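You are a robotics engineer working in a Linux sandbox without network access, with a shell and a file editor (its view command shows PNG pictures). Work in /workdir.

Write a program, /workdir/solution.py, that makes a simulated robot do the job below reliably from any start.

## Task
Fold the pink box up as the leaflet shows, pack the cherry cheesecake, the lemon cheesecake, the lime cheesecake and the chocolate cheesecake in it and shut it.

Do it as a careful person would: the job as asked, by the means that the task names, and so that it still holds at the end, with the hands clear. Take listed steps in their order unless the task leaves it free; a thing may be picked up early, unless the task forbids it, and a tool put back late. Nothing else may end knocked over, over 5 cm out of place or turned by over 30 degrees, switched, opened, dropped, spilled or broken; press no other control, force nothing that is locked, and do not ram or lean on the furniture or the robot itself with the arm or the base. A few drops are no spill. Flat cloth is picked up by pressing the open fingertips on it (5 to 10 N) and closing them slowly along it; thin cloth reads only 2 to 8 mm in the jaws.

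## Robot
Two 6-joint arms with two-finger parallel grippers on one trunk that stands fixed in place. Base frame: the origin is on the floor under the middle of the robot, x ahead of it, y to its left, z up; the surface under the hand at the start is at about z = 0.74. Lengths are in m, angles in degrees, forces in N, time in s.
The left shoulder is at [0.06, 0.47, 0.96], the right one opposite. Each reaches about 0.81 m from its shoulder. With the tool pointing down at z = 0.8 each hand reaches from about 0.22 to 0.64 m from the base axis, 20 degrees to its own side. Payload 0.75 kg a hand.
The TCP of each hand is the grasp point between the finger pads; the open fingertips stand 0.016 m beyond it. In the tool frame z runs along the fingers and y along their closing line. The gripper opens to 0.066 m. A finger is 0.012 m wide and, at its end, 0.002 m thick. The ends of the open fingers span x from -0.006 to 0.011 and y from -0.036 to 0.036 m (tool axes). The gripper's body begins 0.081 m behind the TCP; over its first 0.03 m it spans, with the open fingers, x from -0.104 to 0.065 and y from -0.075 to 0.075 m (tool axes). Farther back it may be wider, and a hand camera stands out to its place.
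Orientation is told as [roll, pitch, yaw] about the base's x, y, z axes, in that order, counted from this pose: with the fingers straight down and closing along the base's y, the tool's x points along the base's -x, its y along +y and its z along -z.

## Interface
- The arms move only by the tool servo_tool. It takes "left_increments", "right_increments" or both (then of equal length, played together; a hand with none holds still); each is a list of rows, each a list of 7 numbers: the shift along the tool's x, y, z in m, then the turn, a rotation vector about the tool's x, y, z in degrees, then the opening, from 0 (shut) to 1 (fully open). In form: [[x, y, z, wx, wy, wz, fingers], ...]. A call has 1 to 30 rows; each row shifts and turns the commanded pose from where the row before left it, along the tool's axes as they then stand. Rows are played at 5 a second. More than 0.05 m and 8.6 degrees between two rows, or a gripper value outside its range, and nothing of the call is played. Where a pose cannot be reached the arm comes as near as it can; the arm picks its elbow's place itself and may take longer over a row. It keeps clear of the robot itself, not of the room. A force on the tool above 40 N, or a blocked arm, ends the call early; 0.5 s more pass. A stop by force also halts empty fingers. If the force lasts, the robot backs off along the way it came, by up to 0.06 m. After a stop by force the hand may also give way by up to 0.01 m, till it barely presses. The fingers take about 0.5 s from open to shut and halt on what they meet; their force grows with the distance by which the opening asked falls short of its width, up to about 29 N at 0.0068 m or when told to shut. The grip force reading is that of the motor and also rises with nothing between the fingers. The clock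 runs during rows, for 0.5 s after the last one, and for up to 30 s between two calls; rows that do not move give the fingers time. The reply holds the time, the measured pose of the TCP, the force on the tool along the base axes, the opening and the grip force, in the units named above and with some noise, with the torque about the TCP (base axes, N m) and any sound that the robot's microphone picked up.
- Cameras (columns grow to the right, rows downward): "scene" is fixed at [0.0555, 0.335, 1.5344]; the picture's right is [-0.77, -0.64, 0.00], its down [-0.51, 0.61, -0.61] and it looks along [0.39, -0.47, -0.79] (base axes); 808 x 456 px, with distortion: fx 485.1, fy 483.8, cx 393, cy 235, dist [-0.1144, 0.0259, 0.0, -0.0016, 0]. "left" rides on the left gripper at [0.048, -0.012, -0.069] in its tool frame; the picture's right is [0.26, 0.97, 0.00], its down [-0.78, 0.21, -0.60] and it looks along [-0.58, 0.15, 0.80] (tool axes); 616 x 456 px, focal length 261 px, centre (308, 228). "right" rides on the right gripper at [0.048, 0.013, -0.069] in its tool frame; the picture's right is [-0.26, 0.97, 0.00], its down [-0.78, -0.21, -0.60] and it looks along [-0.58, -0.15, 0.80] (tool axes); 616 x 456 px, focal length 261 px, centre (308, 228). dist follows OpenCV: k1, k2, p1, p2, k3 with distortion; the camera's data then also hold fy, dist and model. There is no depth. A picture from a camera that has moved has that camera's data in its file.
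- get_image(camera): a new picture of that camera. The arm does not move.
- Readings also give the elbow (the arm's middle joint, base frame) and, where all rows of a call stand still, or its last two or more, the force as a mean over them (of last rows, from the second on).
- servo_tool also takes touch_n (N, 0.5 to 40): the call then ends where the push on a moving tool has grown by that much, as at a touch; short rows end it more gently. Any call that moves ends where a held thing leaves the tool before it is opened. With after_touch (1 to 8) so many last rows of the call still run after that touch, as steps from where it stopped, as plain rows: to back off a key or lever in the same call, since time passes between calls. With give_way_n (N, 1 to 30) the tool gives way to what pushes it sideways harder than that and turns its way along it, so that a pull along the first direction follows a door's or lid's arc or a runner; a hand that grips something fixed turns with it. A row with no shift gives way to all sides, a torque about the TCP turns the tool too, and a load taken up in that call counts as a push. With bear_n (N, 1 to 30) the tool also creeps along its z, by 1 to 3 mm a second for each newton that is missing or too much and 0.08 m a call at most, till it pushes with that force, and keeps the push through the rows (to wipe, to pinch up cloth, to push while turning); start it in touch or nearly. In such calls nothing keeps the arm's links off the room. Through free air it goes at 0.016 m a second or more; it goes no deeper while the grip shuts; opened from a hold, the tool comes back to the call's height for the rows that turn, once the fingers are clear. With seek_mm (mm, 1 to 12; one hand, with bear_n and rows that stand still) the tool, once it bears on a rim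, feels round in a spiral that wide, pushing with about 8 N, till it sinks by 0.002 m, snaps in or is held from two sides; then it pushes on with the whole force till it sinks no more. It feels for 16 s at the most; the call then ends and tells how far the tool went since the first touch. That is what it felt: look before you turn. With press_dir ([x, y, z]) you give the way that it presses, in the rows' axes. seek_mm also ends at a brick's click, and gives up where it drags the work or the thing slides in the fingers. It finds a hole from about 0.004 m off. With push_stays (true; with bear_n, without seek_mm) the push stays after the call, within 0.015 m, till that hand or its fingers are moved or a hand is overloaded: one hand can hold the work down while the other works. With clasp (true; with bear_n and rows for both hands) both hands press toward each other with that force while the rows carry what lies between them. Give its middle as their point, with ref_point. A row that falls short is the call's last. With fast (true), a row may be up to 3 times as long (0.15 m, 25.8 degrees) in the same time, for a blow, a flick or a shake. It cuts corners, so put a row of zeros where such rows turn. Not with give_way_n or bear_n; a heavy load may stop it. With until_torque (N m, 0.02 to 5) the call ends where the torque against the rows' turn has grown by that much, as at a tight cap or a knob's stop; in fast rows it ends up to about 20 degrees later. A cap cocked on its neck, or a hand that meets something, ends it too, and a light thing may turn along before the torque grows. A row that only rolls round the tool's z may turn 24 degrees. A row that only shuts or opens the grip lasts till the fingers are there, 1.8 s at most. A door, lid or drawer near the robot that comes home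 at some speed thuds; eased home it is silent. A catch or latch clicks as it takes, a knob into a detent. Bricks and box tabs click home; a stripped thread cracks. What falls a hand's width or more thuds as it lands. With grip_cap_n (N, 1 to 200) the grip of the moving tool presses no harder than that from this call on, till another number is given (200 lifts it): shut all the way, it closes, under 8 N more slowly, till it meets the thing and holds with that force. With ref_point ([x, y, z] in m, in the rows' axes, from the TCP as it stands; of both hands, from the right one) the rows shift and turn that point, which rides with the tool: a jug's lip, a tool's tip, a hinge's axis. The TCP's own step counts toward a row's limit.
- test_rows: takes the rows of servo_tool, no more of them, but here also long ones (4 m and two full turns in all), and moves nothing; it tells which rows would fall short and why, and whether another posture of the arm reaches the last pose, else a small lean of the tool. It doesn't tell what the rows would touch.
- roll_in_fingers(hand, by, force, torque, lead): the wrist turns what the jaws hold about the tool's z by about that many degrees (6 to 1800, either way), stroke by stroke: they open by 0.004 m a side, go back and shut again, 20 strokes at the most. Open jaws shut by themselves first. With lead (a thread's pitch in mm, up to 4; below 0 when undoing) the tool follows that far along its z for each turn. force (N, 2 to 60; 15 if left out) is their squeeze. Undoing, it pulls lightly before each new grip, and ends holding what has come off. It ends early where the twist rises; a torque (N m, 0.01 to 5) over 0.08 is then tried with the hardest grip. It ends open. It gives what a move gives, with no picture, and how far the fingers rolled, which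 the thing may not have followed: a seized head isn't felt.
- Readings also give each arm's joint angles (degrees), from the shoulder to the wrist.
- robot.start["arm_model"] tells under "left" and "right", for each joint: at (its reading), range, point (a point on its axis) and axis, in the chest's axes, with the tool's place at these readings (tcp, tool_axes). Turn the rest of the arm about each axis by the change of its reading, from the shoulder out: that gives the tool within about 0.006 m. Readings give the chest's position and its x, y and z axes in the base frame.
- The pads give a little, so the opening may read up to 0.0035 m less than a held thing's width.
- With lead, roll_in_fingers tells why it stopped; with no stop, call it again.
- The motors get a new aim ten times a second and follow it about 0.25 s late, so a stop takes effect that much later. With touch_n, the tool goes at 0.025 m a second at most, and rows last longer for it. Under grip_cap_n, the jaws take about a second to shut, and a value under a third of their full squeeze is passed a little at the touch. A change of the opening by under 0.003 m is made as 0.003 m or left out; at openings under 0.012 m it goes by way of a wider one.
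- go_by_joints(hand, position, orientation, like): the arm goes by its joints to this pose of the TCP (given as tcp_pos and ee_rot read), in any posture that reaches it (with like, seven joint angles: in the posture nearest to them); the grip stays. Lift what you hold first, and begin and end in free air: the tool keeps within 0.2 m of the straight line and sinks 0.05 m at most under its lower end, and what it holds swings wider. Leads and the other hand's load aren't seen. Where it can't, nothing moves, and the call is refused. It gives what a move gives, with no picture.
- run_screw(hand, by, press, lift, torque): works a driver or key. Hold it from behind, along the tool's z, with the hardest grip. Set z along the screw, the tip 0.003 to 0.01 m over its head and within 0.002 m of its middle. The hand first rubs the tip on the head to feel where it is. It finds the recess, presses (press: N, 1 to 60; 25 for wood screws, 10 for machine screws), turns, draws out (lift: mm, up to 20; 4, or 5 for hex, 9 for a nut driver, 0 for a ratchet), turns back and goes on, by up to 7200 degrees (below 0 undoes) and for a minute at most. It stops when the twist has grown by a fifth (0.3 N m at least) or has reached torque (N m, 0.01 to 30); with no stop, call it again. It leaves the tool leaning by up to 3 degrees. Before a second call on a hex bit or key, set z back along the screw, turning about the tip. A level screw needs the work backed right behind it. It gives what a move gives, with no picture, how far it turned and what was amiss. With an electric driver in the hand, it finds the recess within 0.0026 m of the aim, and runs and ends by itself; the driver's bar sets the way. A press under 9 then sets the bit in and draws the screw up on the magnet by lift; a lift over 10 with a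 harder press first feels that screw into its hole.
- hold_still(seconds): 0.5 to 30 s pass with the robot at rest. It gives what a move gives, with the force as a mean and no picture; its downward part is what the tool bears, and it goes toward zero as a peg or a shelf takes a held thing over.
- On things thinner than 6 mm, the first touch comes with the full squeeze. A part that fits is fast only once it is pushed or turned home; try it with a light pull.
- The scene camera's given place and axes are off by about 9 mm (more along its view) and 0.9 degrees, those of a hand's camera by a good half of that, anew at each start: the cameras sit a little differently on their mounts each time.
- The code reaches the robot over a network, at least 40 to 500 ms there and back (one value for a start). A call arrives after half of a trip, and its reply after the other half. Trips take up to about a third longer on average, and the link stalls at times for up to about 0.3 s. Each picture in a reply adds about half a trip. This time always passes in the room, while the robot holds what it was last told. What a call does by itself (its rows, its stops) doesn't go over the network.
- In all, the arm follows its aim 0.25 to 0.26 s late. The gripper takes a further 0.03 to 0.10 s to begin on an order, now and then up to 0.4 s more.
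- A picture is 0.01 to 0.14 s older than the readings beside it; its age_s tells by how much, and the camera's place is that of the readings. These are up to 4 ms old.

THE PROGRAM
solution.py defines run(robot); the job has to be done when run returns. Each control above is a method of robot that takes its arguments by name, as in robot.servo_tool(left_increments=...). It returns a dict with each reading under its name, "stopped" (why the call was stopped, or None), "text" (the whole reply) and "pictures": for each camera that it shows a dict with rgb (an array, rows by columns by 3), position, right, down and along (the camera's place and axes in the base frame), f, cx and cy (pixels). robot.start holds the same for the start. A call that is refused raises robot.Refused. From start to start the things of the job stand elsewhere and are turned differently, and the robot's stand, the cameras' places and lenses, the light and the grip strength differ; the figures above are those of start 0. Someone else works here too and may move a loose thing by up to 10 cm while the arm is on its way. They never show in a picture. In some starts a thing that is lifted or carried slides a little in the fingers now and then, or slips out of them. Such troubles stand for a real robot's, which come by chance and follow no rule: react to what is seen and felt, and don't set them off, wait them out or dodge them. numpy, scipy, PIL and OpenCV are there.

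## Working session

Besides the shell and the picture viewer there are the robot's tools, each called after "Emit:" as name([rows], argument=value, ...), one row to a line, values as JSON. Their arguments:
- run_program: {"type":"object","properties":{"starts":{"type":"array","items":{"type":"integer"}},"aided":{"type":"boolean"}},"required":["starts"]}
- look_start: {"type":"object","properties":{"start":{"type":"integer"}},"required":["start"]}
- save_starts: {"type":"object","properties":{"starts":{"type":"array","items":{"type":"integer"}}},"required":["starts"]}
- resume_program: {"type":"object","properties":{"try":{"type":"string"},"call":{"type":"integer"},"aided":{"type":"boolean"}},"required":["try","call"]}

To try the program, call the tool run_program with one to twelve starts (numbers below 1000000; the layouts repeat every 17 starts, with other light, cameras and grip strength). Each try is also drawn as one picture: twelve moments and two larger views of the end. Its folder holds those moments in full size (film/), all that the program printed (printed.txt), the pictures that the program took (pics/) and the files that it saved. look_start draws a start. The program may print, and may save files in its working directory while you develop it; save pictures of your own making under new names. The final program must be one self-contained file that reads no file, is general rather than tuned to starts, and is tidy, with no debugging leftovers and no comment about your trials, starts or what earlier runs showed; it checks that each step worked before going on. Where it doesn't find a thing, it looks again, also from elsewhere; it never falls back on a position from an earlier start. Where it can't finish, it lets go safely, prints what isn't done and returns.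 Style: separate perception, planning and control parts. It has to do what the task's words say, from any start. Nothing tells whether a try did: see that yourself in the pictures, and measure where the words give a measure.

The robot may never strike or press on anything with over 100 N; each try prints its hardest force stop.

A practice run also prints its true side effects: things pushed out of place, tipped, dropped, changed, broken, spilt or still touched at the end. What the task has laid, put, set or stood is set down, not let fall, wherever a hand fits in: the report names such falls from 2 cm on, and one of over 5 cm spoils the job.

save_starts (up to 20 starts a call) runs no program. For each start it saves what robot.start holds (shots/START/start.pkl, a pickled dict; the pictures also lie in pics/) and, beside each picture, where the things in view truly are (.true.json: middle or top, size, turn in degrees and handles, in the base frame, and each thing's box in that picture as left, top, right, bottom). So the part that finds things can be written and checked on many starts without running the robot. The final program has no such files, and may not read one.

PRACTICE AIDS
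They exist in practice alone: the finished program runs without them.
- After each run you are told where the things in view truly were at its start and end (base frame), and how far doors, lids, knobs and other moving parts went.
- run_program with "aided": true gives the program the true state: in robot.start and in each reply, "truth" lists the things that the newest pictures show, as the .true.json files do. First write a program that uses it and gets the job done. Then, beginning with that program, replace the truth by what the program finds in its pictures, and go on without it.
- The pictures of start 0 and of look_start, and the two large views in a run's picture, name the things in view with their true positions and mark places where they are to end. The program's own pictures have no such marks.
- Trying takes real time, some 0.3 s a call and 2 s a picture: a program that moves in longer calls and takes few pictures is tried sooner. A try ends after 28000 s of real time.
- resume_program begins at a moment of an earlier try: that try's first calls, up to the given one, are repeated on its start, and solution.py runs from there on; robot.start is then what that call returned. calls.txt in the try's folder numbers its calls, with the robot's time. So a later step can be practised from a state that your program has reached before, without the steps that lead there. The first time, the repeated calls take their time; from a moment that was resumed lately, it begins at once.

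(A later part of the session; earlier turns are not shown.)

View /workdir/tmp/m1.png

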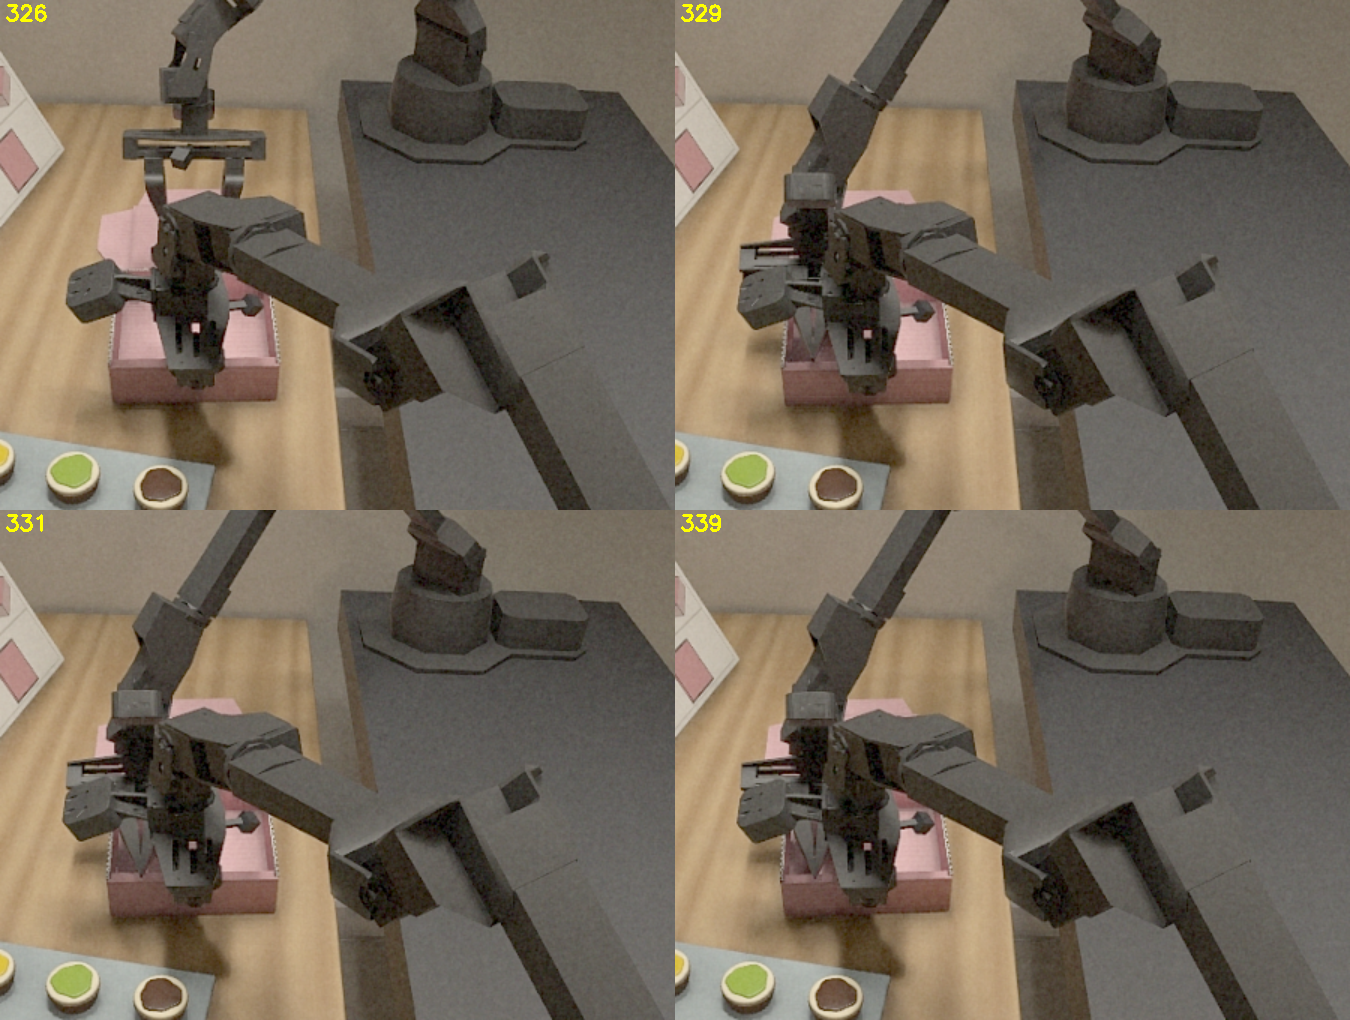

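```bash
cd /workdir; ls; wc -l src/parts/*; cat solution.py; cat build.sh; cat l.sh
```

```text
build.sh
l.sh
o.sh
pics
runs
shots
solution.py
src
start0
tmp
   342 src/parts/p1_models.py
   617 src/parts/p2_perception.py
   609 src/parts/p3_planning.py
   252 src/parts/p4_control.py
   640 src/parts/p5_job.py
  2460 total
import sys;sys.path.insert(0,'/workdir/src')
import devlog
def run(robot):devlog.main(robot,patience=1,probe='bend_panel|roll_front|raise_back$|lock')
#!/bin/bash
cd /workdir/src; cat parts/p[1-5]_*.py > final.py; python3 -m pyflakes final.py 2>/dev/null; python3 -c "import final"; wc -l final.py
#!/bin/bash
# l.sh RUN [start] : summary of all starts of a run, or the log of one
cd /workdir/runs
if [ -z "$2" ]; then for d in $(ls -d $1_* | sort -V); do echo "== $d: $(grep STEP $d/out.txt | tail -1 | cut -c1-60) // $(tail -1 $d/out.txt | cut -c1-40)"; grep -E "SETBACK|CRASH|Error|REFUSED|Not done" $d/out.txt | cut -c1-${W:-190}; done
else grep -E "${3:-.}" $1_start$2/out.txt | awk -v a=${A:-0} -v b=${B:-99999} '{c=substr($2,2)+0; if($2!~/^c[0-9]/||(c>=a&&c<=b))print}' | cut -c1-${W:-190}; fi
```

```bash
cd /workdir; cat src/parts/p1_models.py
```

```text
"""Fold the pink box up, pack the four cheesecakes in it and shut it.

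The file has five parts: models, perception, planning, control and the job itself.

The box frame has its origin under the middle of the box's base. Its x axis points to the right
side, its y axis to the back wall and the lid, its z axis up. Poses and the world's state are in
metres and radians. Dimensions and planned moves are written in millimetres and degrees.
"""
import functools
import itertools
import re
from collections import namedtuple
from dataclasses import dataclass, replace

import cv2
import numpy as np
from scipy.spatial import ConvexHull
from scipy.spatial.transform import Rotation


class Setback(Exception):
    """A step did not go as planned; the hands have to let go and the scene be looked at anew."""


class Unreachable(Setback):
    """An arm cannot take a pose."""


class Slipped(Setback):
    """What the fingers held has left them."""


# ==================================================================================================
# Models: rigid motions, the arms, the hands and the card blank
# ==================================================================================================

MM = 0.001
UP = np.array([0.0, 0.0, 1.0])
HANDS = ('left', 'right')
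TABLE = 0.74
FINGERS_DOWN = np.diag([-1.0, 1.0, -1.0])
TIP = np.array([2.5, 0, 16]) * MM            # between the fingertips, in the tool frame
OPEN = 66                                    # widest opening of the jaws
BLADE = 1.75                                 # thickness of a fingertip
CARD = 3                                     # thickness of the card
CAKE_RADIUS, CAKE_HEIGHT, CREAM_RADIUS = 24, 23.5, 22.8
BOARD_SIZE = (320, 100, 10)
FLAVOURS = ('cherry', 'lemon', 'lime', 'chocolate')


def sind(degrees):
    return np.sin(np.radians(degrees))


def cosd(degrees):
    return np.cos(np.radians(degrees))


def norm(vectors):
    return np.linalg.norm(vectors, axis=-1)


def unit(vectors):
    vectors = np.asarray(vectors, float)
    return vectors / (norm(vectors)[..., None] + 1e-12)


def dot(a, b):
    return np.sum(a * b, axis=-1)


def rot(vector):
    return cv2.Rodrigues(np.array(vector, float))[0]


def rotvec(matrix):
    return Rotation.from_matrix(matrix).as_rotvec()


def pose(rotation=None, position=(0, 0, 0)):
    result = np.eye(4)
    if rotation is not None:
        result[:3, :3] = rotation
    result[:3, 3] = position
    return result


def hinged(point, turn):
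    """The motion that turns by a rotation vector about a point."""
    rotation = rot(turn)
    return pose(rotation, point - rotation @ point)


def on_table(place):
    """The pose of a thing that lies on the table at (x, y, yaw)."""
    return pose(rot(UP * place[2]), (place[0], place[1], TABLE))


def inverse(frame):
    return pose(frame[:3, :3].T, -frame[:3, :3].T @ frame[:3, 3])


def apply(frame, points):
    return np.asarray(points, float) @ frame[:3, :3].T + frame[:3, 3]


def axes_pose(axes, position):
    """The pose with these three axes, made exactly orthogonal."""
    u, _, v = np.linalg.svd(np.array(axes, float).T)
    return pose(u @ v, position)


def cuboid(xs, ys, zs):
    return np.array(list(itertools.product(xs, ys, zs)), float) * MM


def cuboid_gap(points, low, high):
    """Signed distance of points from an upright cuboid."""
    beyond = np.maximum(np.asarray(low) - points, points - np.asarray(high))
    return norm(np.maximum(beyond, 0)) + np.minimum(beyond.max(-1), 0)


class Kinematics:
    """Forward and inverse kinematics of an arm's six joints, in the base frame."""

    JOINTS = [0, 1, 3, 4, 5, 6]              # the third of the seven readings is fixed

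    def __init__(self, start, hand):
        model = start['arm_model'][hand]
        chest = axes_pose(np.round(start['chest axes'], 2), np.round(start['chest position'], 3))
        self.home = np.radians(model['at'])[self.JOINTS]
        self.low, self.high = np.radians(model['range'])[self.JOINTS].T
        self.points = apply(chest, np.array(model['point'])[self.JOINTS])
        self.axes = unit(np.array(model['axis'])[self.JOINTS]) @ chest[:3, :3].T
        self.tool = chest @ axes_pose(model['tool_axes'], model['tcp'])
        self.shoulder, self.wrist = self.points[1], apply(inverse(self.tool), self.points[4])

    def links(self, joints):
        """The tool's pose, and each joint's axis and a point on it."""
        frame, axes, points = np.eye(4), [], []
        for axis, point, turn in zip(self.axes, self.points, joints - self.home):
            axes.append(frame[:3, :3] @ axis)
            points.append(frame[:3, :3] @ point + frame[:3, 3])
            frame = frame @ hinged(point, axis * turn)
        return frame @ self.tool, np.array(axes), np.array(points)

    def forward(self, joints):
        return self.links(joints)[0]

    def jacobian(self, joints):
        """The tool's pose and its change with the joints."""
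        tool, axes, points = self.links(joints)
        return tool, np.vstack([np.cross(axes, tool[:3, 3] - points).T, axes.T])

    def stretch(self, tool):
        """The vector from the shoulder to the wrist for a tool pose."""
        return apply(tool, self.wrist) - self.shoulder

    def solve(self, target, joints):
        """The joints nearest to the given ones for a tool pose, and the error that is left."""
        for _ in range(40):
            tool, jacobian = self.jacobian(joints)
            error = np.r_[target[:3, 3] - tool[:3, 3], rotvec(target[:3, :3] @ tool[:3, :3].T)]
            if np.abs(error).max() < 1e-6:
                break
            step = np.linalg.solve(jacobian.T @ jacobian + 1e-6 * np.eye(6), jacobian.T @ error)
            step *= min(1, 0.3 / np.abs(step).max())
            joints = np.clip(joints + step, self.low, self.high)
        return joints, np.abs(error).max()


def hand_parts(hand, width):
    """Corners of the convex pieces of a gripper in its tool frame; the four finger pieces first."""
    knuckle = cuboid((-24, 29), (5, 25), [-44])
    blade = np.vstack([cuboid((-2.4, 7.4), (0, BLADE), [16]), knuckle])
    heel = np.vstack([knuckle, cuboid((-20, 25), (5, 34), [-80])])
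    fingers = [(piece + [0, width / 2, 0]) * [1, side, 1]
               for piece in (blade, heel) for side in (1, -1)]
    lens = 13 if hand == 'right' else -13
    return fingers + [cuboid((-24, 28), (-75, 75), (-81, -118)),
                      cuboid((40, 65), (lens - 11, lens + 11), (-66, -88)),
                      cuboid((-108, -55), (-23, 23), (-95, -150)),
                      cuboid((-36, 26), (-26, 26), (-118, -215))]


@functools.lru_cache(maxsize=None)
def hand_shape(hand, millimetres):
    """Points along a gripper's edges, and the face planes of each of its pieces."""
    points, faces = [], []
    for corners in hand_parts(hand, millimetres * MM):
        hull = ConvexHull(corners)
        faces.append(np.unique(hull.equations.round(6), axis=0))
        edges = {pair for face in hull.simplices for pair in itertools.combinations(sorted(face), 2)}
        for a, b in edges:
            count = int(norm(corners[a] - corners[b]) / 0.014) + 2
            points.append(np.linspace(corners[a], corners[b], count))
    return np.unique(np.vstack(points).round(5), axis=0), faces


def hand_gap(points, hand, tool, width):
    """Distance of points from a gripper."""
    local = apply(inverse(tool), points)
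    faces = hand_shape(hand, round(width / MM))[1]
    return np.min([(local @ planes[:, :3].T + planes[:, 3]).max(1) for planes in faces], axis=0)


Panel = namedtuple('Panel', 'parent hinge axis pieces')
Piece = namedtuple('Piece', 'panel normals limits corners')


def blank_panels():
    """The flat blank: each panel's parent, its hinge and its convex pieces."""
    def both_halves(half):
        return half + [(-x, y) for x, y in half[::-1]]

    def band(*half):
        return [both_halves(list(half))]

    tabs = [[(s * 29, -182.5), (s * 30, -185.7), (s * 60, -185.7), (s * 61, -182.5)]
            for s in (1, -1)]
    panels = {
        'base': Panel(None, (0, 0), (0, 0), band((81.5, -79), (81.5, 79))),
        'front': Panel('base', (0, -79), (-1, 0), band((83, -128.3), (83, -79))),
        'top': Panel('front', (0, -128.3), (-1, 0), band((79.5, -134.8), (79.5, -128.3))),
        'inner': Panel('top', (0, -134.8), (-1, 0), band((76.5, -182.5), (79.5, -134.8)) + tabs),
        'back': Panel('base', (0, 79), (1, 0), band((81.5, 79), (81.5, 128.3))),
        'lid': Panel('back', (0, 128.3), (1, 0), band((77.1, 128.3), (77.1, 276.2))),
        'flap': Panel('lid', (0, 276.2), (1, 0), band((72, 276.2), (60.5, 317))),
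    }
    wall = [(81.5, -75.75), (130.7, -75.75), (130.7, 75.75), (81.5, 75.75)]
    front_ear = [(85, -75.75), (85, -135.5), (119, -135.5), (129, -116), (129, -75.75)]
    back_ear = [(85, 75.75), (129, 75.75), (129, 114), (119, 133), (85, 133)]
    wing = [(77.1, 135.5), (85, 137), (92, 142), (103, 154), (117.5, 181), (117.5, 254),
            (77.1, 269.5)]
    for s, end in ((1, '_r'), (-1, '_l')):
        side = 'side' + end
        panels[side] = Panel('base', (s * 81.5, 0), (0, -s), [np.multiply(wall, (s, 1))])
        panels['front_ear' + end] = Panel(side, (0, -75.75), (-1, 0),
                                          [np.multiply(front_ear, (s, 1))])
        panels['back_ear' + end] = Panel(side, (0, 75.75), (1, 0), [np.multiply(back_ear, (s, 1))])
        panels['wing' + end] = Panel('lid', (s * 77.1, 0), (0, -s), [np.multiply(wing, (s, 1))])
    return panels


class Blank:
    """The card as rigid panels on hinges. Its folds are a vector of angles, one for each panel."""

    SLOTS = [[(s * 26.5, -75), (s * 63, -75), (s * 63, -70), (s * 26.5, -70)] for s in (1, -1)]

    def __init__(self):
        self.panels = blank_panels()
        self.index = {name: i for i, name in enumerate(self.panels)}
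        self.count = len(self.panels)
        self.carried_by = np.zeros((self.count, self.count))
        self.pieces, rim = [], []
        for i, panel in enumerate(self.panels.values()):
            if panel.parent:
                self.carried_by[i] = self.carried_by[self.index[panel.parent]]
                self.carried_by[i, i] = 1
            for polygon in panel.pieces:
                corners, outward, rows = self.border(i, polygon, hole=False)
                limits = np.r_[dot(outward[:, :2], corners), CARD * MM, 0]
                self.pieces.append(Piece(i, np.vstack([outward, UP, -UP]), limits, corners))
                rim += rows
        for slot in self.SLOTS:
            rim += self.border(0, slot, hole=True)[2]
        self.rim = [np.array(column) for column in zip(*rim)]
        beside = self.rim[1] * [1, 1, 0] + self.rim[3] * 0.2 * MM + UP * CARD / 2 * MM
        self.is_cut = self.gap(self.frames(self.folds()), beside) > 0

    @staticmethod
    def border(panel, polygon, hole):
        """A polygon's corners, its edges' normals, and samples along the edges of both faces."""
        corners = np.array(polygon, float) * MM
        following = np.roll(corners, -1, axis=0)
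        if np.sum(corners[:, 0] * following[:, 1] - corners[:, 1] * following[:, 0]) < 0:
            corners = corners[::-1]
        edges = np.pad(np.roll(corners, -1, axis=0) - corners, ((0, 0), (0, 1)))
        outward = np.cross(unit(edges), UP)
        rows = []
        for corner, edge, out in zip(corners, edges, outward):
            count = max(1, int(norm(edge) / 0.004))
            for part, (height, face) in itertools.product(range(count), ((0, -1), (CARD * MM, 1))):
                point = np.r_[corner, height] + edge * (part + 0.5) / count
                rows.append((panel, point, unit(edge), -out if hole else out, face, hole))
        return corners, outward, rows

    def folds(self, start=None, **degrees):
        """A vector of folds: flat, or as given, with the named ones changed."""
        folds = np.zeros(self.count) if start is None else start.copy()
        for name, angle in degrees.items():
            folds[self.index[name]] = np.radians(angle)
        return folds

    def frames(self, folds):
        """The motion of each panel from where it lies flat, in the box frame."""
        frames = [np.eye(4)]
        for panel, fold in list(zip(self.panels.values(), folds))[1:]:
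            turn = hinged(np.r_[panel.hinge, CARD / 2] * MM, np.r_[panel.axis, 0] * fold)
            frames.append(frames[self.index[panel.parent]] @ turn)
        return np.array(frames)

    def hinges(self, frames):
        """A point on each hinge, and its axis."""
        points = [apply(frame, np.r_[panel.hinge, CARD / 2] * MM)
                  for frame, panel in zip(frames, self.panels.values())]
        axes = [frame[:3, :2] @ panel.axis for frame, panel in zip(frames, self.panels.values())]
        return np.array(points), np.array(axes)

    def frame(self, name, start=None, **degrees):
        return self.frames(self.folds(start, **degrees))[self.index[name]]

    def rim_points(self, frames):
        panel, point = self.rim[:2]
        return np.einsum('nij,nj->ni', frames[panel, :3, :3], point) + frames[panel, :3, 3]

    def cast(self, frames, eye, rays):
        """How many ray lengths from the eye each ray first meets card (inf for never)."""
        depth = np.full(len(rays), np.inf)
        for piece in self.pieces:
            normals = piece.normals @ frames[piece.panel, :3, :3].T
            slope = rays @ normals.T
            slope[np.abs(slope) < 1e-12] = 1e-12
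            crossing = (piece.limits - normals @ (eye - frames[piece.panel, :3, 3])) / slope
            enters = np.where(slope < 0, crossing, 0).max(1)
            leaves = np.where(slope > 0, crossing, np.inf).min(1)
            depth = np.where((enters < leaves) & (enters < depth), enters, depth)
        return depth

    def gap(self, frames, points):
        """Distance of points in the box frame from the card."""
        return np.min([(apply(inverse(frames[piece.panel]), points) @ piece.normals.T
                        - piece.limits).max(1) for piece in self.pieces], axis=0)


BLANK = Blank()
SET = 0.6                                    # the share of a fold, past 12 degrees, that stays


def rest_angle(folded, held=0):
    """The angle to which a crease springs back after it was folded so far for so many seconds."""
    return max(0, (SET + 0.06 * min(1, held / 30) ** 0.6) * (folded - 12))
```

```bash
cd /workdir; cat src/parts/p3_planning.py
```

```text
# ==================================================================================================
# Planning: the hands' waypoints in the box frame, where to put the box, and routes through the air
# ==================================================================================================

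@dataclass
class Key:
    """A waypoint of a hand.

    width is the opening asked for (None keeps it). The tool pushes with force at the point at,
    given in tool axes from between the fingertips. The way to the key takes at least so many rows.
    """
    pose: np.ndarray
    width: float = None
    force: tuple = (0, 0, 0)
    at: tuple = (0, 0, 0)
    rows: int = 0

    @property
    def tip(self):
        return apply(self.pose, TIP)

    @property
    def wrench(self):
        lever = self.pose[:3, :3] @ (TIP + np.multiply(self.at, MM))
        return np.r_[self.force, np.cross(lever, self.force)]

    def on(self, frame):
        return replace(self, pose=frame @ self.pose, force=frame[:3, :3] @ self.force)

    def shifted(self, *shift):
        return replace(self, pose=pose(position=np.multiply(shift, MM)) @ self.pose)

    def raised(self, height):
        return self.shifted(0, 0, height)

    def backed(self, distance):
        return replace(self, pose=self.pose @ pose(position=(0, 0, -distance * MM)))

    def jaws(self, width, rows=0):
        return replace(self, width=width, rows=rows)

    def pressing(self, newtons):
        return replace(self, force=-newtons * UP)


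def tool_key(point, along, across, width=None, force=(0, 0, 0), at=(0, 0, 0)):
    """The key with fingers along one way, jaws across another, and the tool's point at on a point."""
    z = unit(along)
    x = unit(np.cross(across, z))
    axes = np.c_[x, np.cross(z, x), z]
    position = np.multiply(point, MM) - axes @ (TIP + np.multiply(at, MM))
    return Key(pose(axes, position), width, force, at)


def leaning(point, tilt, heading=90, **more):
    """The key with level jaws and fingers that point down and, by tilt, towards a heading."""
    way = np.array([cosd(heading), sind(heading), 0])
    return tool_key(point, way * sind(tilt) - UP * cosd(tilt), np.cross(UP, way), **more)


LOWER, MIDDLE, UPPER = -1, 0, 1


def straddling(y, z, tilt, width, finger=MIDDLE, push=(0, 0), squeeze=0):
    """The key with jaws in the box's lengthwise plane, and one fingertip or their middle at y, z."""
    return tool_key((0, y, z), (0, sind(tilt), -cosd(tilt)), (0, -cosd(tilt), -sind(tilt)),
                    width - squeeze, (0, *push), (0, -finger * width / 2, 0))


def card_point(name, x, y, z, **degrees):
    """Where a point of the flat blank is once it is folded."""
    return apply(BLANK.frame(name, **degrees), np.array([x, y, z]) * MM) / MM


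# Viewpoints in the box frame, and in the base frame.
ABOVE_BASE = leaning((0, 60, 170), 0, -90, width=OPEN)
ABOVE_FRONT = leaning((0, -68, 170), 0, -90, width=OPEN)
ABOVE_LID = leaning((0, 300, 260), -31, width=OPEN)
BEFORE_FRONT = leaning((0, -135, 180), 22, width=OPEN)
TABLE_VIEWS = {
    'left': [leaning(point, tilt, heading, width=OPEN) for point, tilt, heading in (
        ((310, 100, 1005), -10, -20), ((400, 220, 1005), 0, -110), ((400, 180, 1000), -10, -70),
        ((450, 140, 990), 10, -70))],
    'right': [leaning(point, tilt, heading, width=OPEN) for point, tilt, heading in (
        ((400, -340, 1005), -10, 90), ((300, -220, 1005), -10, 20), ((400, -200, 1005), 0, 70))]}
LEFT_PARK = leaning((360, 190, 930), 20, -60, width=OPEN)


class Crease:
    """The pinch that raises a panel from a parent that lies flat.

    One finger stands on the parent, inset from the hinge. The other takes the panel's free edge.
    The jaws close while the hand rolls inward about the standing finger.
    """

    FLAT = 5                                 # up to this angle a panel is taken from the table
    PRESS = 22                               # newtons on the standing finger
    MOST_ROLL, BENDING_ROLL = 44, 32

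    def __init__(self, hinges, hinge, outward, length, sign, inset, first, lip=0):
        self.hinges, self.length, self.sign, self.lip = hinges, length, sign, lip
        self.hinge, self.outward = np.r_[hinge, 0.0], np.r_[outward, 0.0]
        self.inset, self.first = inset, first

    def rest(self, fold):
        return rest_angle(fold - 10 * (len(self.hinges) - 1), 1)

    def corners(self, inset, fold, roll):
        """The panel's corners from the standing finger: along the jaws, and up the fingers."""
        along = np.array([cosd(fold), sind(fold)])
        half = np.array([along[1], -along[0]]) * CARD / 2
        root = [inset + BLADE + self.lip * cosd(fold / 2), self.lip * sind(fold / 2) - CARD / 2]
        points = np.array([half, self.length * along + half, self.length * along - half]) + root
        return points @ [cosd(roll), sind(roll)] - BLADE, points @ [-sind(roll), cosd(roll)]

    def width(self, inset, fold, roll):
        """The opening at which the closing finger touches the panel."""
        across, up = self.corners(inset, fold, roll)
        width = (across - np.maximum(up, 0) * np.tan(np.radians(5)))[1:].max()
        return max(width, np.interp(0, up[:2], across[:2])) if up[1] > 0 else width

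    def start(self, fold):
        """The inset and the roll with which the open jaws go over the panel."""
        roll = -2.8 if fold < self.FLAT else np.clip(0.45 * (fold - 40), -1, 5)
        return min(self.inset, (OPEN - 4 - self.width(0, fold, roll)) / cosd(roll)), roll

    def key(self, inset, roll, width, press=0, brace=0):
        across = self.outward * cosd(roll) + UP * sind(roll)
        return tool_key(self.hinge - self.outward * (inset + BLADE) + UP * CARD,
                        self.outward * sind(roll) - UP * cosd(roll), self.sign * across, width,
                        -press * UP - brace * self.outward, (0, -self.sign * (width / 2 + BLADE), 0))

    def touching(self, inset, stage, press=0, brace=0):
        return self.key(inset, stage[1], self.width(inset, *stage), press, brace)

    def lifting(self, inset, fold, roll):
        """Stages (fold, roll) in which the edge stays at one spot of the closing finger."""
        rolls = np.arange(-2, self.MOST_ROLL + 4.1, 0.5)
        spot = self.corners(inset, fold, roll)[1][1]
        stages = [(fold, roll)]
        while stages[-1][1] < self.MOST_ROLL \
                and stages[-1][0] + 5 <= (self.first if fold < self.FLAT else 90):
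            angle = stages[-1][0] + 5
            heights = [-self.corners(inset, angle, r)[1][1] for r in rolls]
            stages.append((angle, float(np.interp(-spot, heights, rolls))))
        return stages

    def bending(self, inset, fold, roll, target):
        """Stages (fold, roll) in which the closing finger slides over the panel and bends it.

        The panel goes to the target, or as near to it as the standing finger lets it.
        """
        stages, last = [], -np.inf
        for angle in np.arange(min(target, np.interp(inset, (20, 44), (125, 166))), 20, -1):
            rolled = np.interp(angle, (fold, self.BENDING_ROLL + 90), (roll, self.BENDING_ROLL))
            if last + 3.3 < self.width(inset, angle, rolled) < OPEN - 3:
                stages.insert(0, (angle, rolled))
                last = self.width(inset, angle, rolled)
        return stages

    def extremes(self):
        inset, roll = self.start(0)
        return [self.key(inset, roll, OPEN), self.key(self.inset, self.BENDING_ROLL, 20)] + [
            self.key(inset, roll, 20) for roll in np.linspace(0.5, 1, 4) * self.MOST_ROLL]

    def astride(self, fold):
        """The key that takes the standing panel by its faces."""
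        along = self.outward * cosd(fold) + UP * sind(fold)
        return tool_key(self.hinge + 22 * along + UP * CARD / 2, -along,
                        self.sign * (self.outward * sind(fold) - UP * cosd(fold)), 40)


CREASES = {'side_l': Crease(['side_l'], (-81.5, 0), (-1, 0), 49.2, -1, 44, 26),
           'side_r': Crease(['side_r'], (81.5, 0), (1, 0), 49.2, 1, 44, 26),
           'inner': Crease(['inner', 'top'], (0, -128.3), (0, -1), 47.7, 1, 16, 41, lip=6.5)}


class Twist:
    """A hold on a panel's two faces, by which the hand turns it about its hinge.

    The panel is turned to target and held there. Other hinges go along to the angles in bends.
    """

    def __init__(self, name, point, way, sign, target, held, least, steady=None, bends=None):
        self.name, self.target, self.held, self.least = name, target, held, least
        self.steady, self.bends = steady or {}, bends or {}
        self.hold = tool_key((*point, CARD / 2), (*way, 0), (0, 0, sign))

    def key(self, folds, **degrees):
        return self.hold.on(BLANK.frame(self.name, folds, **degrees))

    def sweep(self, folds, angle):
        """Keys from the panel at an angle to the panel at its target."""
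        now = {name: np.degrees(folds[BLANK.index[name]]) for name in self.bends}
        keys = []
        for part in np.linspace(0, 1, int(abs(self.target - angle) / 7) + 2):
            bent = {name: now[name] + part * (end - now[name]) for name, end in self.bends.items()}
            bent[self.name] = angle + part * (self.target - angle)
            keys.append(self.key(folds, **bent, **self.steady))
        return keys

    def extremes(self, folds):
        keys = self.sweep(folds, 0)
        return [keys[0].backed(45)] + keys[::6] + keys[-1:]


def make_twists():
    twists = [Twist('flap', (0, 297), (-sind(10), -cosd(10)), 1, 110, 0, 42,
                    bends={'back': 8, 'lid': 3})]
    for s, end in ((1, '_r'), (-1, '_l')):
        twists.append(Twist('wing' + end, (s * 109, 246), (-s * sind(30), -cosd(30)), s, 162, 10, 87))
        for ear, way, lean in (('front_ear', -1, 20), ('back_ear', 1, 10)):
            twists.append(Twist(ear + end, (s * 107, way * 121), (-s * cosd(lean), way * sind(lean)),
                                way, 158, 4, 65, steady={'side' + end: 88}))
    return {twist.name: twist for twist in twists}


TWISTS = make_twists()
EARS = ('front_ear_l', 'back_ear_l', 'back_ear_r', 'front_ear_r')
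WINGS = ('wing_r', 'wing_l')

# Ways in which fingertips press the card on the table, the preferred first.
BASE_PINS = {'right': [leaning((0, 10, CARD), -18, width=50, at=(-5, 0, 0))],
             'left': [leaning((0, -15, CARD), tilt, width=60, at=(5, 0, 0)) for tilt in (20, 26)]}
FRONT_PINS = {end: [leaning((x, -168, CARD), tilt, 90 + turn, width=0, at=(5, 0, 0))
                    for tilt, turn in ((32, 0), (26, 0), (38, 0), (44, 15))]
              for end, x in (('_l', 55), ('_r', -55))}


def front_scoop():
    """The lower finger goes under the inner wall's edge and wedges the front wall up."""
    key = functools.partial(straddling, tilt=32, width=56, finger=LOWER)
    return ([key(-195, 50), key(-190, 6)],
            [key(-165, 5, push=(1, 0)), key(-130, 7, push=(2, 0)), key(-104, 26, push=(3, 1)),
             key(-85, 40, push=(3, 0))],
            [key(-100, 36), key(-125, 42), key(-165, 80), key(-210, 75)])


def front_roll(least_tilt):
    """The lower finger stands the front wall up, the upper one rolls the inner wall over the ears."""
    def key(y, z, tilt, width, push=(0, 0), squeeze=0):
        return straddling(y, z, max(tilt, least_tilt), width, UPPER, push, squeeze)

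    return ([key(-160, 70, 45, 50), key(-145, 72, 45, 50)],
            [key(-108, 87, 45, 50, (1, 0)), key(-72, 90, 45, 50, (2, -1)),
             key(-50, 78, 45, 56, (2, -2)), key(-47, 65, 45, 56, (1, -3))],
            [key(-52, 78, 45, 56), key(-75, 90, 45, 56), key(-100, 90, 45, 56)],
            [key(-80, 84, 45, 54, (1, -1)), key(-62, 73, 45, 54, (1, -2)),
             key(-58, 60, 45, 54, (0, -3))],
            [key(-58, 49, 40, 46, (0, -5)), key(-59, 40, 36, 40, (0, -6)),
             key(-58, 35, 32, 32, (0, -6), 2), key(-58, 30, 30, 26, (0, -6), 3)])


def on_wall(z, width, tilt=6):
    """The left jaws astride the finished front wall."""
    return straddling(-75.75, z, tilt, width)


def on_ridge(y, z, push=(0, 0)):
    """The right fingers' flank on the front wall's top, beside the left hand."""
    return leaning((-55, y, z), 68, -90, width=0, force=(0, *push), at=(8.5, 0, -10))


def tipped(angle):
    """The box tipped up about its front edge, in the box frame."""
    return hinged(np.array([0, -80.5, 0]) * MM, (np.radians(angle), 0, 0))


def behind(y, z, width=0, **more):
    """The right hand reaching in from behind the box."""
    return leaning((0, y, z), -45, width=width, **more)


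TIPPING = 27                                             # by which the box is tipped to get under it


def beyond_flap(y, z):
    """The right hand at the flap's end of the tipped box."""
    return behind(y, z).on(tipped(TIPPING - 9))


def under_flap(back, lid):
    return behind(*card_point('lid', 0, 292, 0, back=back, lid=lid)[1:])


def behind_lid(back, lid, along, depth=0, force=0):
    """The right fingertips on the lid's outside, so far along it from the back wall."""
    tilt = float(np.interp(back + lid, (130, 165), (45, 20)))
    outward = np.array([0, sind(back + lid), -cosd(back + lid)])
    flank = -5 * np.clip(4 * outward @ [0, -cosd(tilt), sind(tilt)], -1, 1)
    return leaning(card_point('lid', 0, 128.3 + along, depth, back=back, lid=lid), -tilt,
                   width=OPEN, force=-force * outward, at=(flank, 0, 0))


def on_flap(slope, flap, off=0, force=0, back=86):
    """The left jaws over the corner of lid and flap, the lower fingertip on the flap."""
    degrees = dict(back=back, lid=180 - slope - back, flap=flap)
    point = card_point('flap', 0, 298.2, -off, **degrees)
    return straddling(*point[1:], 45, 28, LOWER, force * BLANK.frame('flap', **degrees)[1:3, 2])


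def on_lid(slope, tilt, width, force=0, off=0):
    """The left jaws over the lid's front edge, the upper fingertip on the lid."""
    point = card_point('lid', 0, 256.3, -off, back=86, lid=94 - slope)
    return straddling(*point[1:], tilt, width, UPPER, (0, -force))


def on_front_edge(z, force=0):
    """Both left fingertips on the line where the lid meets the front wall."""
    return leaning((0, -73, z), 3, width=OPEN).pressing(force)


SPOTS = ((-30, 33), (30, 33), (-30, -24), (30, -24))     # the cakes' places, the back row first
GRIP_DEPTH = 11.5                                        # of the pads' middle under a cake's top


def on_cake(top, tilt, heading, width=None):
    """The left jaws about a cake whose top has its middle at a point, in metres."""
    return leaning(top / MM - GRIP_DEPTH * UP, tilt, heading, width=width, at=(0, 0, -5))


def spot_top(spot):
    return np.r_[spot, CARD + CAKE_HEIGHT - 2.5] * MM


def most_tilt(spot):
    """How far the fingers can lean at a spot without meeting the front wall."""
    return 31 if spot[1] > 0 else 22


Stage = namedtuple('Stage', 'wish folds needs')


def make_stages():
    """For each stage: the best place for the box, its folds, and what the hands have to reach.

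    A need is a hand with a list of options, each a list of keys.
    """
    flat = BLANK.folds()
    sides = BLANK.folds(side_l=88, side_r=88)
    ears = BLANK.folds(sides, **dict.fromkeys(EARS, 88))
    raised = BLANK.folds(ears, front=33, inner=20)
    tray = BLANK.folds(ears, front=90, top=80, inner=100)
    back = BLANK.folds(tray, back=35, lid=10)
    scoop, pin = front_scoop(), ('right', [BASE_PINS['right']])

    def pinches(name):
        return 'right', [CREASES[name].extremes()]

    def twists(names, folds):
        return [('right', [TWISTS[name].extremes(folds)]) for name in names]

    def any_of(keys):
        return 'left', [[key] for key in keys]

    rolls = ('left', [[part[-1] for part in front_roll(tilt)] for tilt in (30, 34)])
    front_needs = [('left', [scoop[0] + scoop[1]]), pinches('inner'), pin]
    ear_needs = [any_of(keys) for keys in FRONT_PINS.values()] + twists(EARS, sides)
    spots = [any_of(on_cake(spot_top(spot), tilt, 90, 55) for tilt in (10, most_tilt(spot)))
             for spot in SPOTS]
    return {
        'side_l': Stage((405, -190, 180), flat, [pinches('side_l')]),
        'side_r': Stage((395, -190, 180), flat, [pinches('side_r')]),
        'ears': Stage((365, -180, 183), sides, ear_needs),
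        'front': Stage((365, -180, 183), ears, front_needs),
        'roll': Stage((365, -180, 183), raised, [rolls, pin]),
        'lock': Stage((360, -118, 183), tray, [
            ('left', [[on_wall(20, 25)]]), ('right', [[on_ridge(-76, 55)]])]),
        'back': Stage((355, -118, 185), tray, [
            ('left', [[on_wall(22, 25), on_wall(85, 36), on_wall(22, 25).on(tipped(TIPPING))]]),
            ('right', [[beyond_flap(345, 30), under_flap(35, 5), under_flap(91, 30)]])]),
        'wings': Stage((355, -118, 185), back,
                       [any_of(BASE_PINS['left'])] + twists(WINGS + ('flap',), back)),
        'pack': Stage((325, -95, 183), back, spots + [
            ('left', [[on_flap(23, 55, 30), on_flap(12, 100), on_lid(0, 3, 32)]]),
            ('left', [[on_front_edge(90), on_front_edge(52)]]),
            ('right', [[behind(290, 35, OPEN), behind_lid(90, 10, 128), behind_lid(90, 67, 62),
                        behind(84, 38, OPEN)]])])}


STAGES = make_stages()


class Planner:
    """Answers what the arms can reach and what is in their way."""

    LONGEST = 0.59                           # from the shoulder to the wrist
    LEAST_SLACK = -0.012                     # what the margins can give up in need
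    STAND = (-0.3, -0.6, 0), (0.18, 0.6, 0.833)
    SIDEWAYS = 0.62                          # beyond the stand's ends there may be a wall

    def __init__(self, world):
        self.world, self.arms = world, world.arms

    def joints(self, hand, tool, near):
        """The readings at which the tool truly has a pose."""
        joints, error = self.arms[hand].kinematics.solve(tool, near + self.world.offsets(hand, near))
        if error > 2e-3:
            raise Unreachable(f'the {hand} hand cannot reach {tool[:3, 3].round(2)}')
        return joints - self.world.offsets(hand, joints)

    def posture(self, hand, tool):
        """The readings for a pose, with the forearm unrolled as far as can be."""
        found = []
        for roll in (0, -2.1, 2.1):
            try:
                found.append(self.joints(hand, tool, np.r_[self.arms[hand].joints[:3], 0, 1.2, roll]))
            except Unreachable:
                continue
            if abs(found[-1][3]) < 1.5:
                break
        if not found:
            raise Unreachable(f'the {hand} hand cannot reach {tool[:3, 3].round(2)}')
        return min(found, key=lambda joints: abs(joints[3]))

    def spare_stretch(self, hand, keys):
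        return self.LONGEST - max(norm(self.arms[hand].kinematics.stretch(k.pose)) for k in keys)

    def spare_reach(self, hand, keys):
        """What the arm has to spare on its way through keys, as a length; below 0 if too little."""
        kinematics, spare = self.arms[hand].kinematics, self.spare_stretch(hand, keys)
        if spare < self.LEAST_SLACK:
            return spare
        try:
            joints = self.posture(hand, keys[0].pose)
            for key in keys:
                joints = self.joints(hand, key.pose, joints)
                play = np.minimum(joints - kinematics.low, kinematics.high - joints).min()
                straight_wrist = abs(joints[4]) - np.radians(9)
                spare = min(spare, 0.2 * (min(play, straight_wrist) - np.radians(5)))
        except Unreachable:
            return -1
        return spare

    def room(self, points, but=None):
        """How far points keep from the robot's stand, the walls, the board and the cakes."""
        gaps = [cuboid_gap(points, *self.STAND), self.SIDEWAYS - np.abs(points[:, 1])]
        if self.world.board is not None:
            half = np.array(BOARD_SIZE) * MM * [0.5, 0.5, 1]
            gaps.append(cuboid_gap(apply(inverse(on_table(self.world.board)), points), -half, half))
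        for flavour, top in self.world.cakes.items():
            if flavour != but:
                beyond = np.c_[norm(points[:, :2] - top[:2]) - CAKE_RADIUS * MM, points[:, 2] - top[2]]
                gaps.append(norm(np.maximum(beyond, 0)) + np.minimum(beyond.max(1), 0))
        return np.min(gaps)

    def hand_points(self, hand, key):
        width = self.arms[hand].width / MM if key.width is None else key.width
        return apply(key.pose, hand_shape(hand, 2 * round(width / 2))[0])

    def slack(self, hand, keys, box, floor):
        """What is to spare, in reach and in room, for keys in a box frame; exact above a floor."""
        keys = [key.on(box) for key in keys]
        slack = self.spare_stretch(hand, keys)
        for key in keys:
            if slack > floor:
                slack = min(slack, self.room(self.hand_points(hand, key)) - 0.004)
        return min(slack, self.spare_reach(hand, keys)) if slack > floor else slack

    def choose(self, hand, options, box, enough=0.006, floor=-np.inf):
        """The index of the first list of keys with enough slack, else of the one with the most."""
        slacks = []
        for keys in options:
            slacks.append(self.slack(hand, keys, box, max([floor] + slacks)))
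            if slacks[-1] >= enough:
                break
        return int(np.argmax(slacks)), max(slacks)

    def pick(self, hand, keys):
        """The best of several keys for the box as it lies."""
        return keys[self.choose(hand, [[key] for key in keys], self.world.box)[0]]

    def station(self, names, places, enough=0.012):
        """The first place with enough slack for some stages, else the best; and its slack.

        Only places count that the box can be slid to.
        """
        def card_room(rim, place):
            return self.room(apply(on_table(place), rim)) - 0.004

        def need_slack(hand, options, place):
            return self.choose(hand, options, on_table(place), enough, best + 0.001)[1]

        def rim_of(folds):
            return BLANK.rim_points(BLANK.frames(folds))[::3]

        stages, now, rim = [STAGES[name] for name in names], self.world.place, rim_of(self.world.folds)
        tests = [functools.partial(card_room, rim_of(stage.folds)) for stage in stages]
        tests += [functools.partial(need_slack, *need) for stage in stages for need in stage.needs]
        least_room = min(card_room(rim, now) - 0.002, 0)
        best, found = self.LEAST_SLACK, None
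        for place in places:
            slack = np.inf
            for test in tests:
                slack = min(slack, test(place))
                if slack <= best + 0.001:
                    tests.insert(0, tests.pop(tests.index(test)))
                    break
            else:
                if all(card_room(rim, p) > least_room for p in np.linspace(now, place, 5)):
                    best, found = slack, place
            if best >= enough:
                break
        return found, best

    def suits(self, name):
        return self.station([name], [self.world.place], 0.002)[1] >= 0.002

    def can_slide(self, hand, key, place):
        """Whether a hand can keep a hold on the box from where it lies to a place."""
        keys = [k.on(box) for box in (self.world.box, on_table(place)) for k in (key.backed(60), key)]
        return self.slack(hand, keys, np.eye(4), self.LEAST_SLACK) > -0.004

    def places_near(self, name, turning=True):
        """Places for the box about a stage's best one, the nearest first."""
        steps = itertools.product(range(-45, 46, 15), range(-120, 37, 12),
                                  range(-21, 22, 7) if turning else [0])
        ordered = sorted(steps, key=lambda step: norm(np.multiply(step, (1, 1, 3))))
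        places = (np.array(ordered) + STAGES[name].wish) * [MM, MM, np.radians(1)]
        yaw = self.world.place[2]
        places[:, 2] = yaw + turning * ((places[:, 2] - yaw + np.pi) % (2 * np.pi) - np.pi)
        return places

    def places_ahead(self, name):
        """Places straight towards the box's front, those nearest to a stage's best one first."""
        way = -self.world.box[:3, 1] * [1, 1, 0]
        places = [self.world.place + distance * MM * way for distance in range(20, 150, 8)]
        return sorted(places, key=lambda place: norm(place[:2] / MM - STAGES[name].wish[:2]))

    def clearance(self, hand, key, frames):
        """How far a hand at a key keeps from the card, the other hand and everything else."""
        points, other = self.hand_points(hand, key), HANDS[hand == 'left']
        return min(self.room(points), points[:, 2].min() - TABLE,
                   BLANK.gap(frames, apply(inverse(self.world.box), points)).min(),
                   hand_gap(points, other, self.world.tool(other), self.arms[other].width).min())

    def crossing(self, hand, start, end, level):
        """Keys across from start to end at a level, the wrist turning the way its range allows."""
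        start, end = (key.raised(max(0, level - key.tip[2]) / MM) for key in (start, end))
        first = self.joints(hand, start.pose, self.arms[hand].aim)
        last = self.posture(hand, end.pose)
        count = int(max(np.abs(last - first).max() / 0.35, norm(end.tip - start.tip) / 0.06)) + 1
        keys, joints = [start], first
        for part in np.arange(1, count + 1) / count:
            between = first + part * (last - first)
            axes = self.arms[hand].kinematics.forward(
                between + self.world.offsets(hand, between))[:3, :3]
            tip = start.tip + part * (end.tip - start.tip)
            keys.append(Key(pose(axes, tip - axes @ TIP), end.width))
            joints = self.joints(hand, keys[-1].pose, joints)
        return keys

    def route(self, hand, start, end, lowest=0):
        """Keys up, across and down to a key, on the lowest level at which the way is clear."""
        frames = BLANK.frames(self.world.folds)
        wanted = min([0.025] + [self.clearance(hand, key, frames) - 0.002 for key in (start, end)])
        best, found = -np.inf, None
        bottom = max(min(start.tip[2], end.tip[2]), TABLE + lowest * MM)
        for level in np.arange(bottom, max(bottom + 0.01, TABLE + 0.33), 0.025):
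            try:
                keys = self.crossing(hand, start, end, level)
            except Unreachable:
                continue
            gap = np.inf
            for a, b in zip(keys, keys[1:]):
                half = Key(a.pose, b.width).shifted(*(b.tip - a.tip) / 2 / MM)
                gap = min(gap, self.clearance(hand, half, frames), self.clearance(hand, b, frames))
                if gap <= best:
                    break
            if gap > best:
                best, found = gap, keys
            if best >= wanted:
                break
        if found is None or best < min(0, wanted - 0.01):
            raise Unreachable(f'the {hand} hand has no clear way to {end.tip.round(2)}')
        return found + [end]

    def cake_grasp(self, flavour, least_tilt):
        """The tilt and the heading with which the left hand best takes a cake."""
        top, frames = self.world.cakes[flavour], BLANK.frames(self.world.folds)
        shoulder = self.arms['left'].kinematics.shoulder
        outward = np.degrees(np.arctan2(*(top - shoulder)[1::-1]))
        best, found = -0.003, None
        for turn in (0, 20, -20, 45, -45, 70, -70, 90):
            for tilt in [*range(least_tilt, 56, 3), *range(least_tilt - 6, -1, -6)]:
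                key = on_cake(top, tilt, outward + turn, OPEN)
                if self.spare_reach('left', [key, key.raised(70)]) < 0:
                    continue
                points = self.hand_points('left', key)
                gap = min(self.room(points[points[:, 2] > top[2] - 0.008], but=flavour),
                          BLANK.gap(frames, apply(inverse(self.world.box), points)).min())
                if gap > 0.003:
                    return tilt, outward + turn
                if gap > best:
                    best, found = gap, (tilt, outward + turn)
                break
        if found is None:
            raise Unreachable(f'the {flavour} cheesecake is out of reach')
        return found

    def spot_tilt(self, spot):
        """The least tilt with which the left hand reaches a spot in the box."""
        for tilt in range(0, most_tilt(spot), 2):
            key = on_cake(spot_top(spot), tilt, 90).on(self.world.box)
            if self.spare_reach('left', [key, key.raised(70)]) > 0.002:
                return tilt
        return most_tilt(spot)
```

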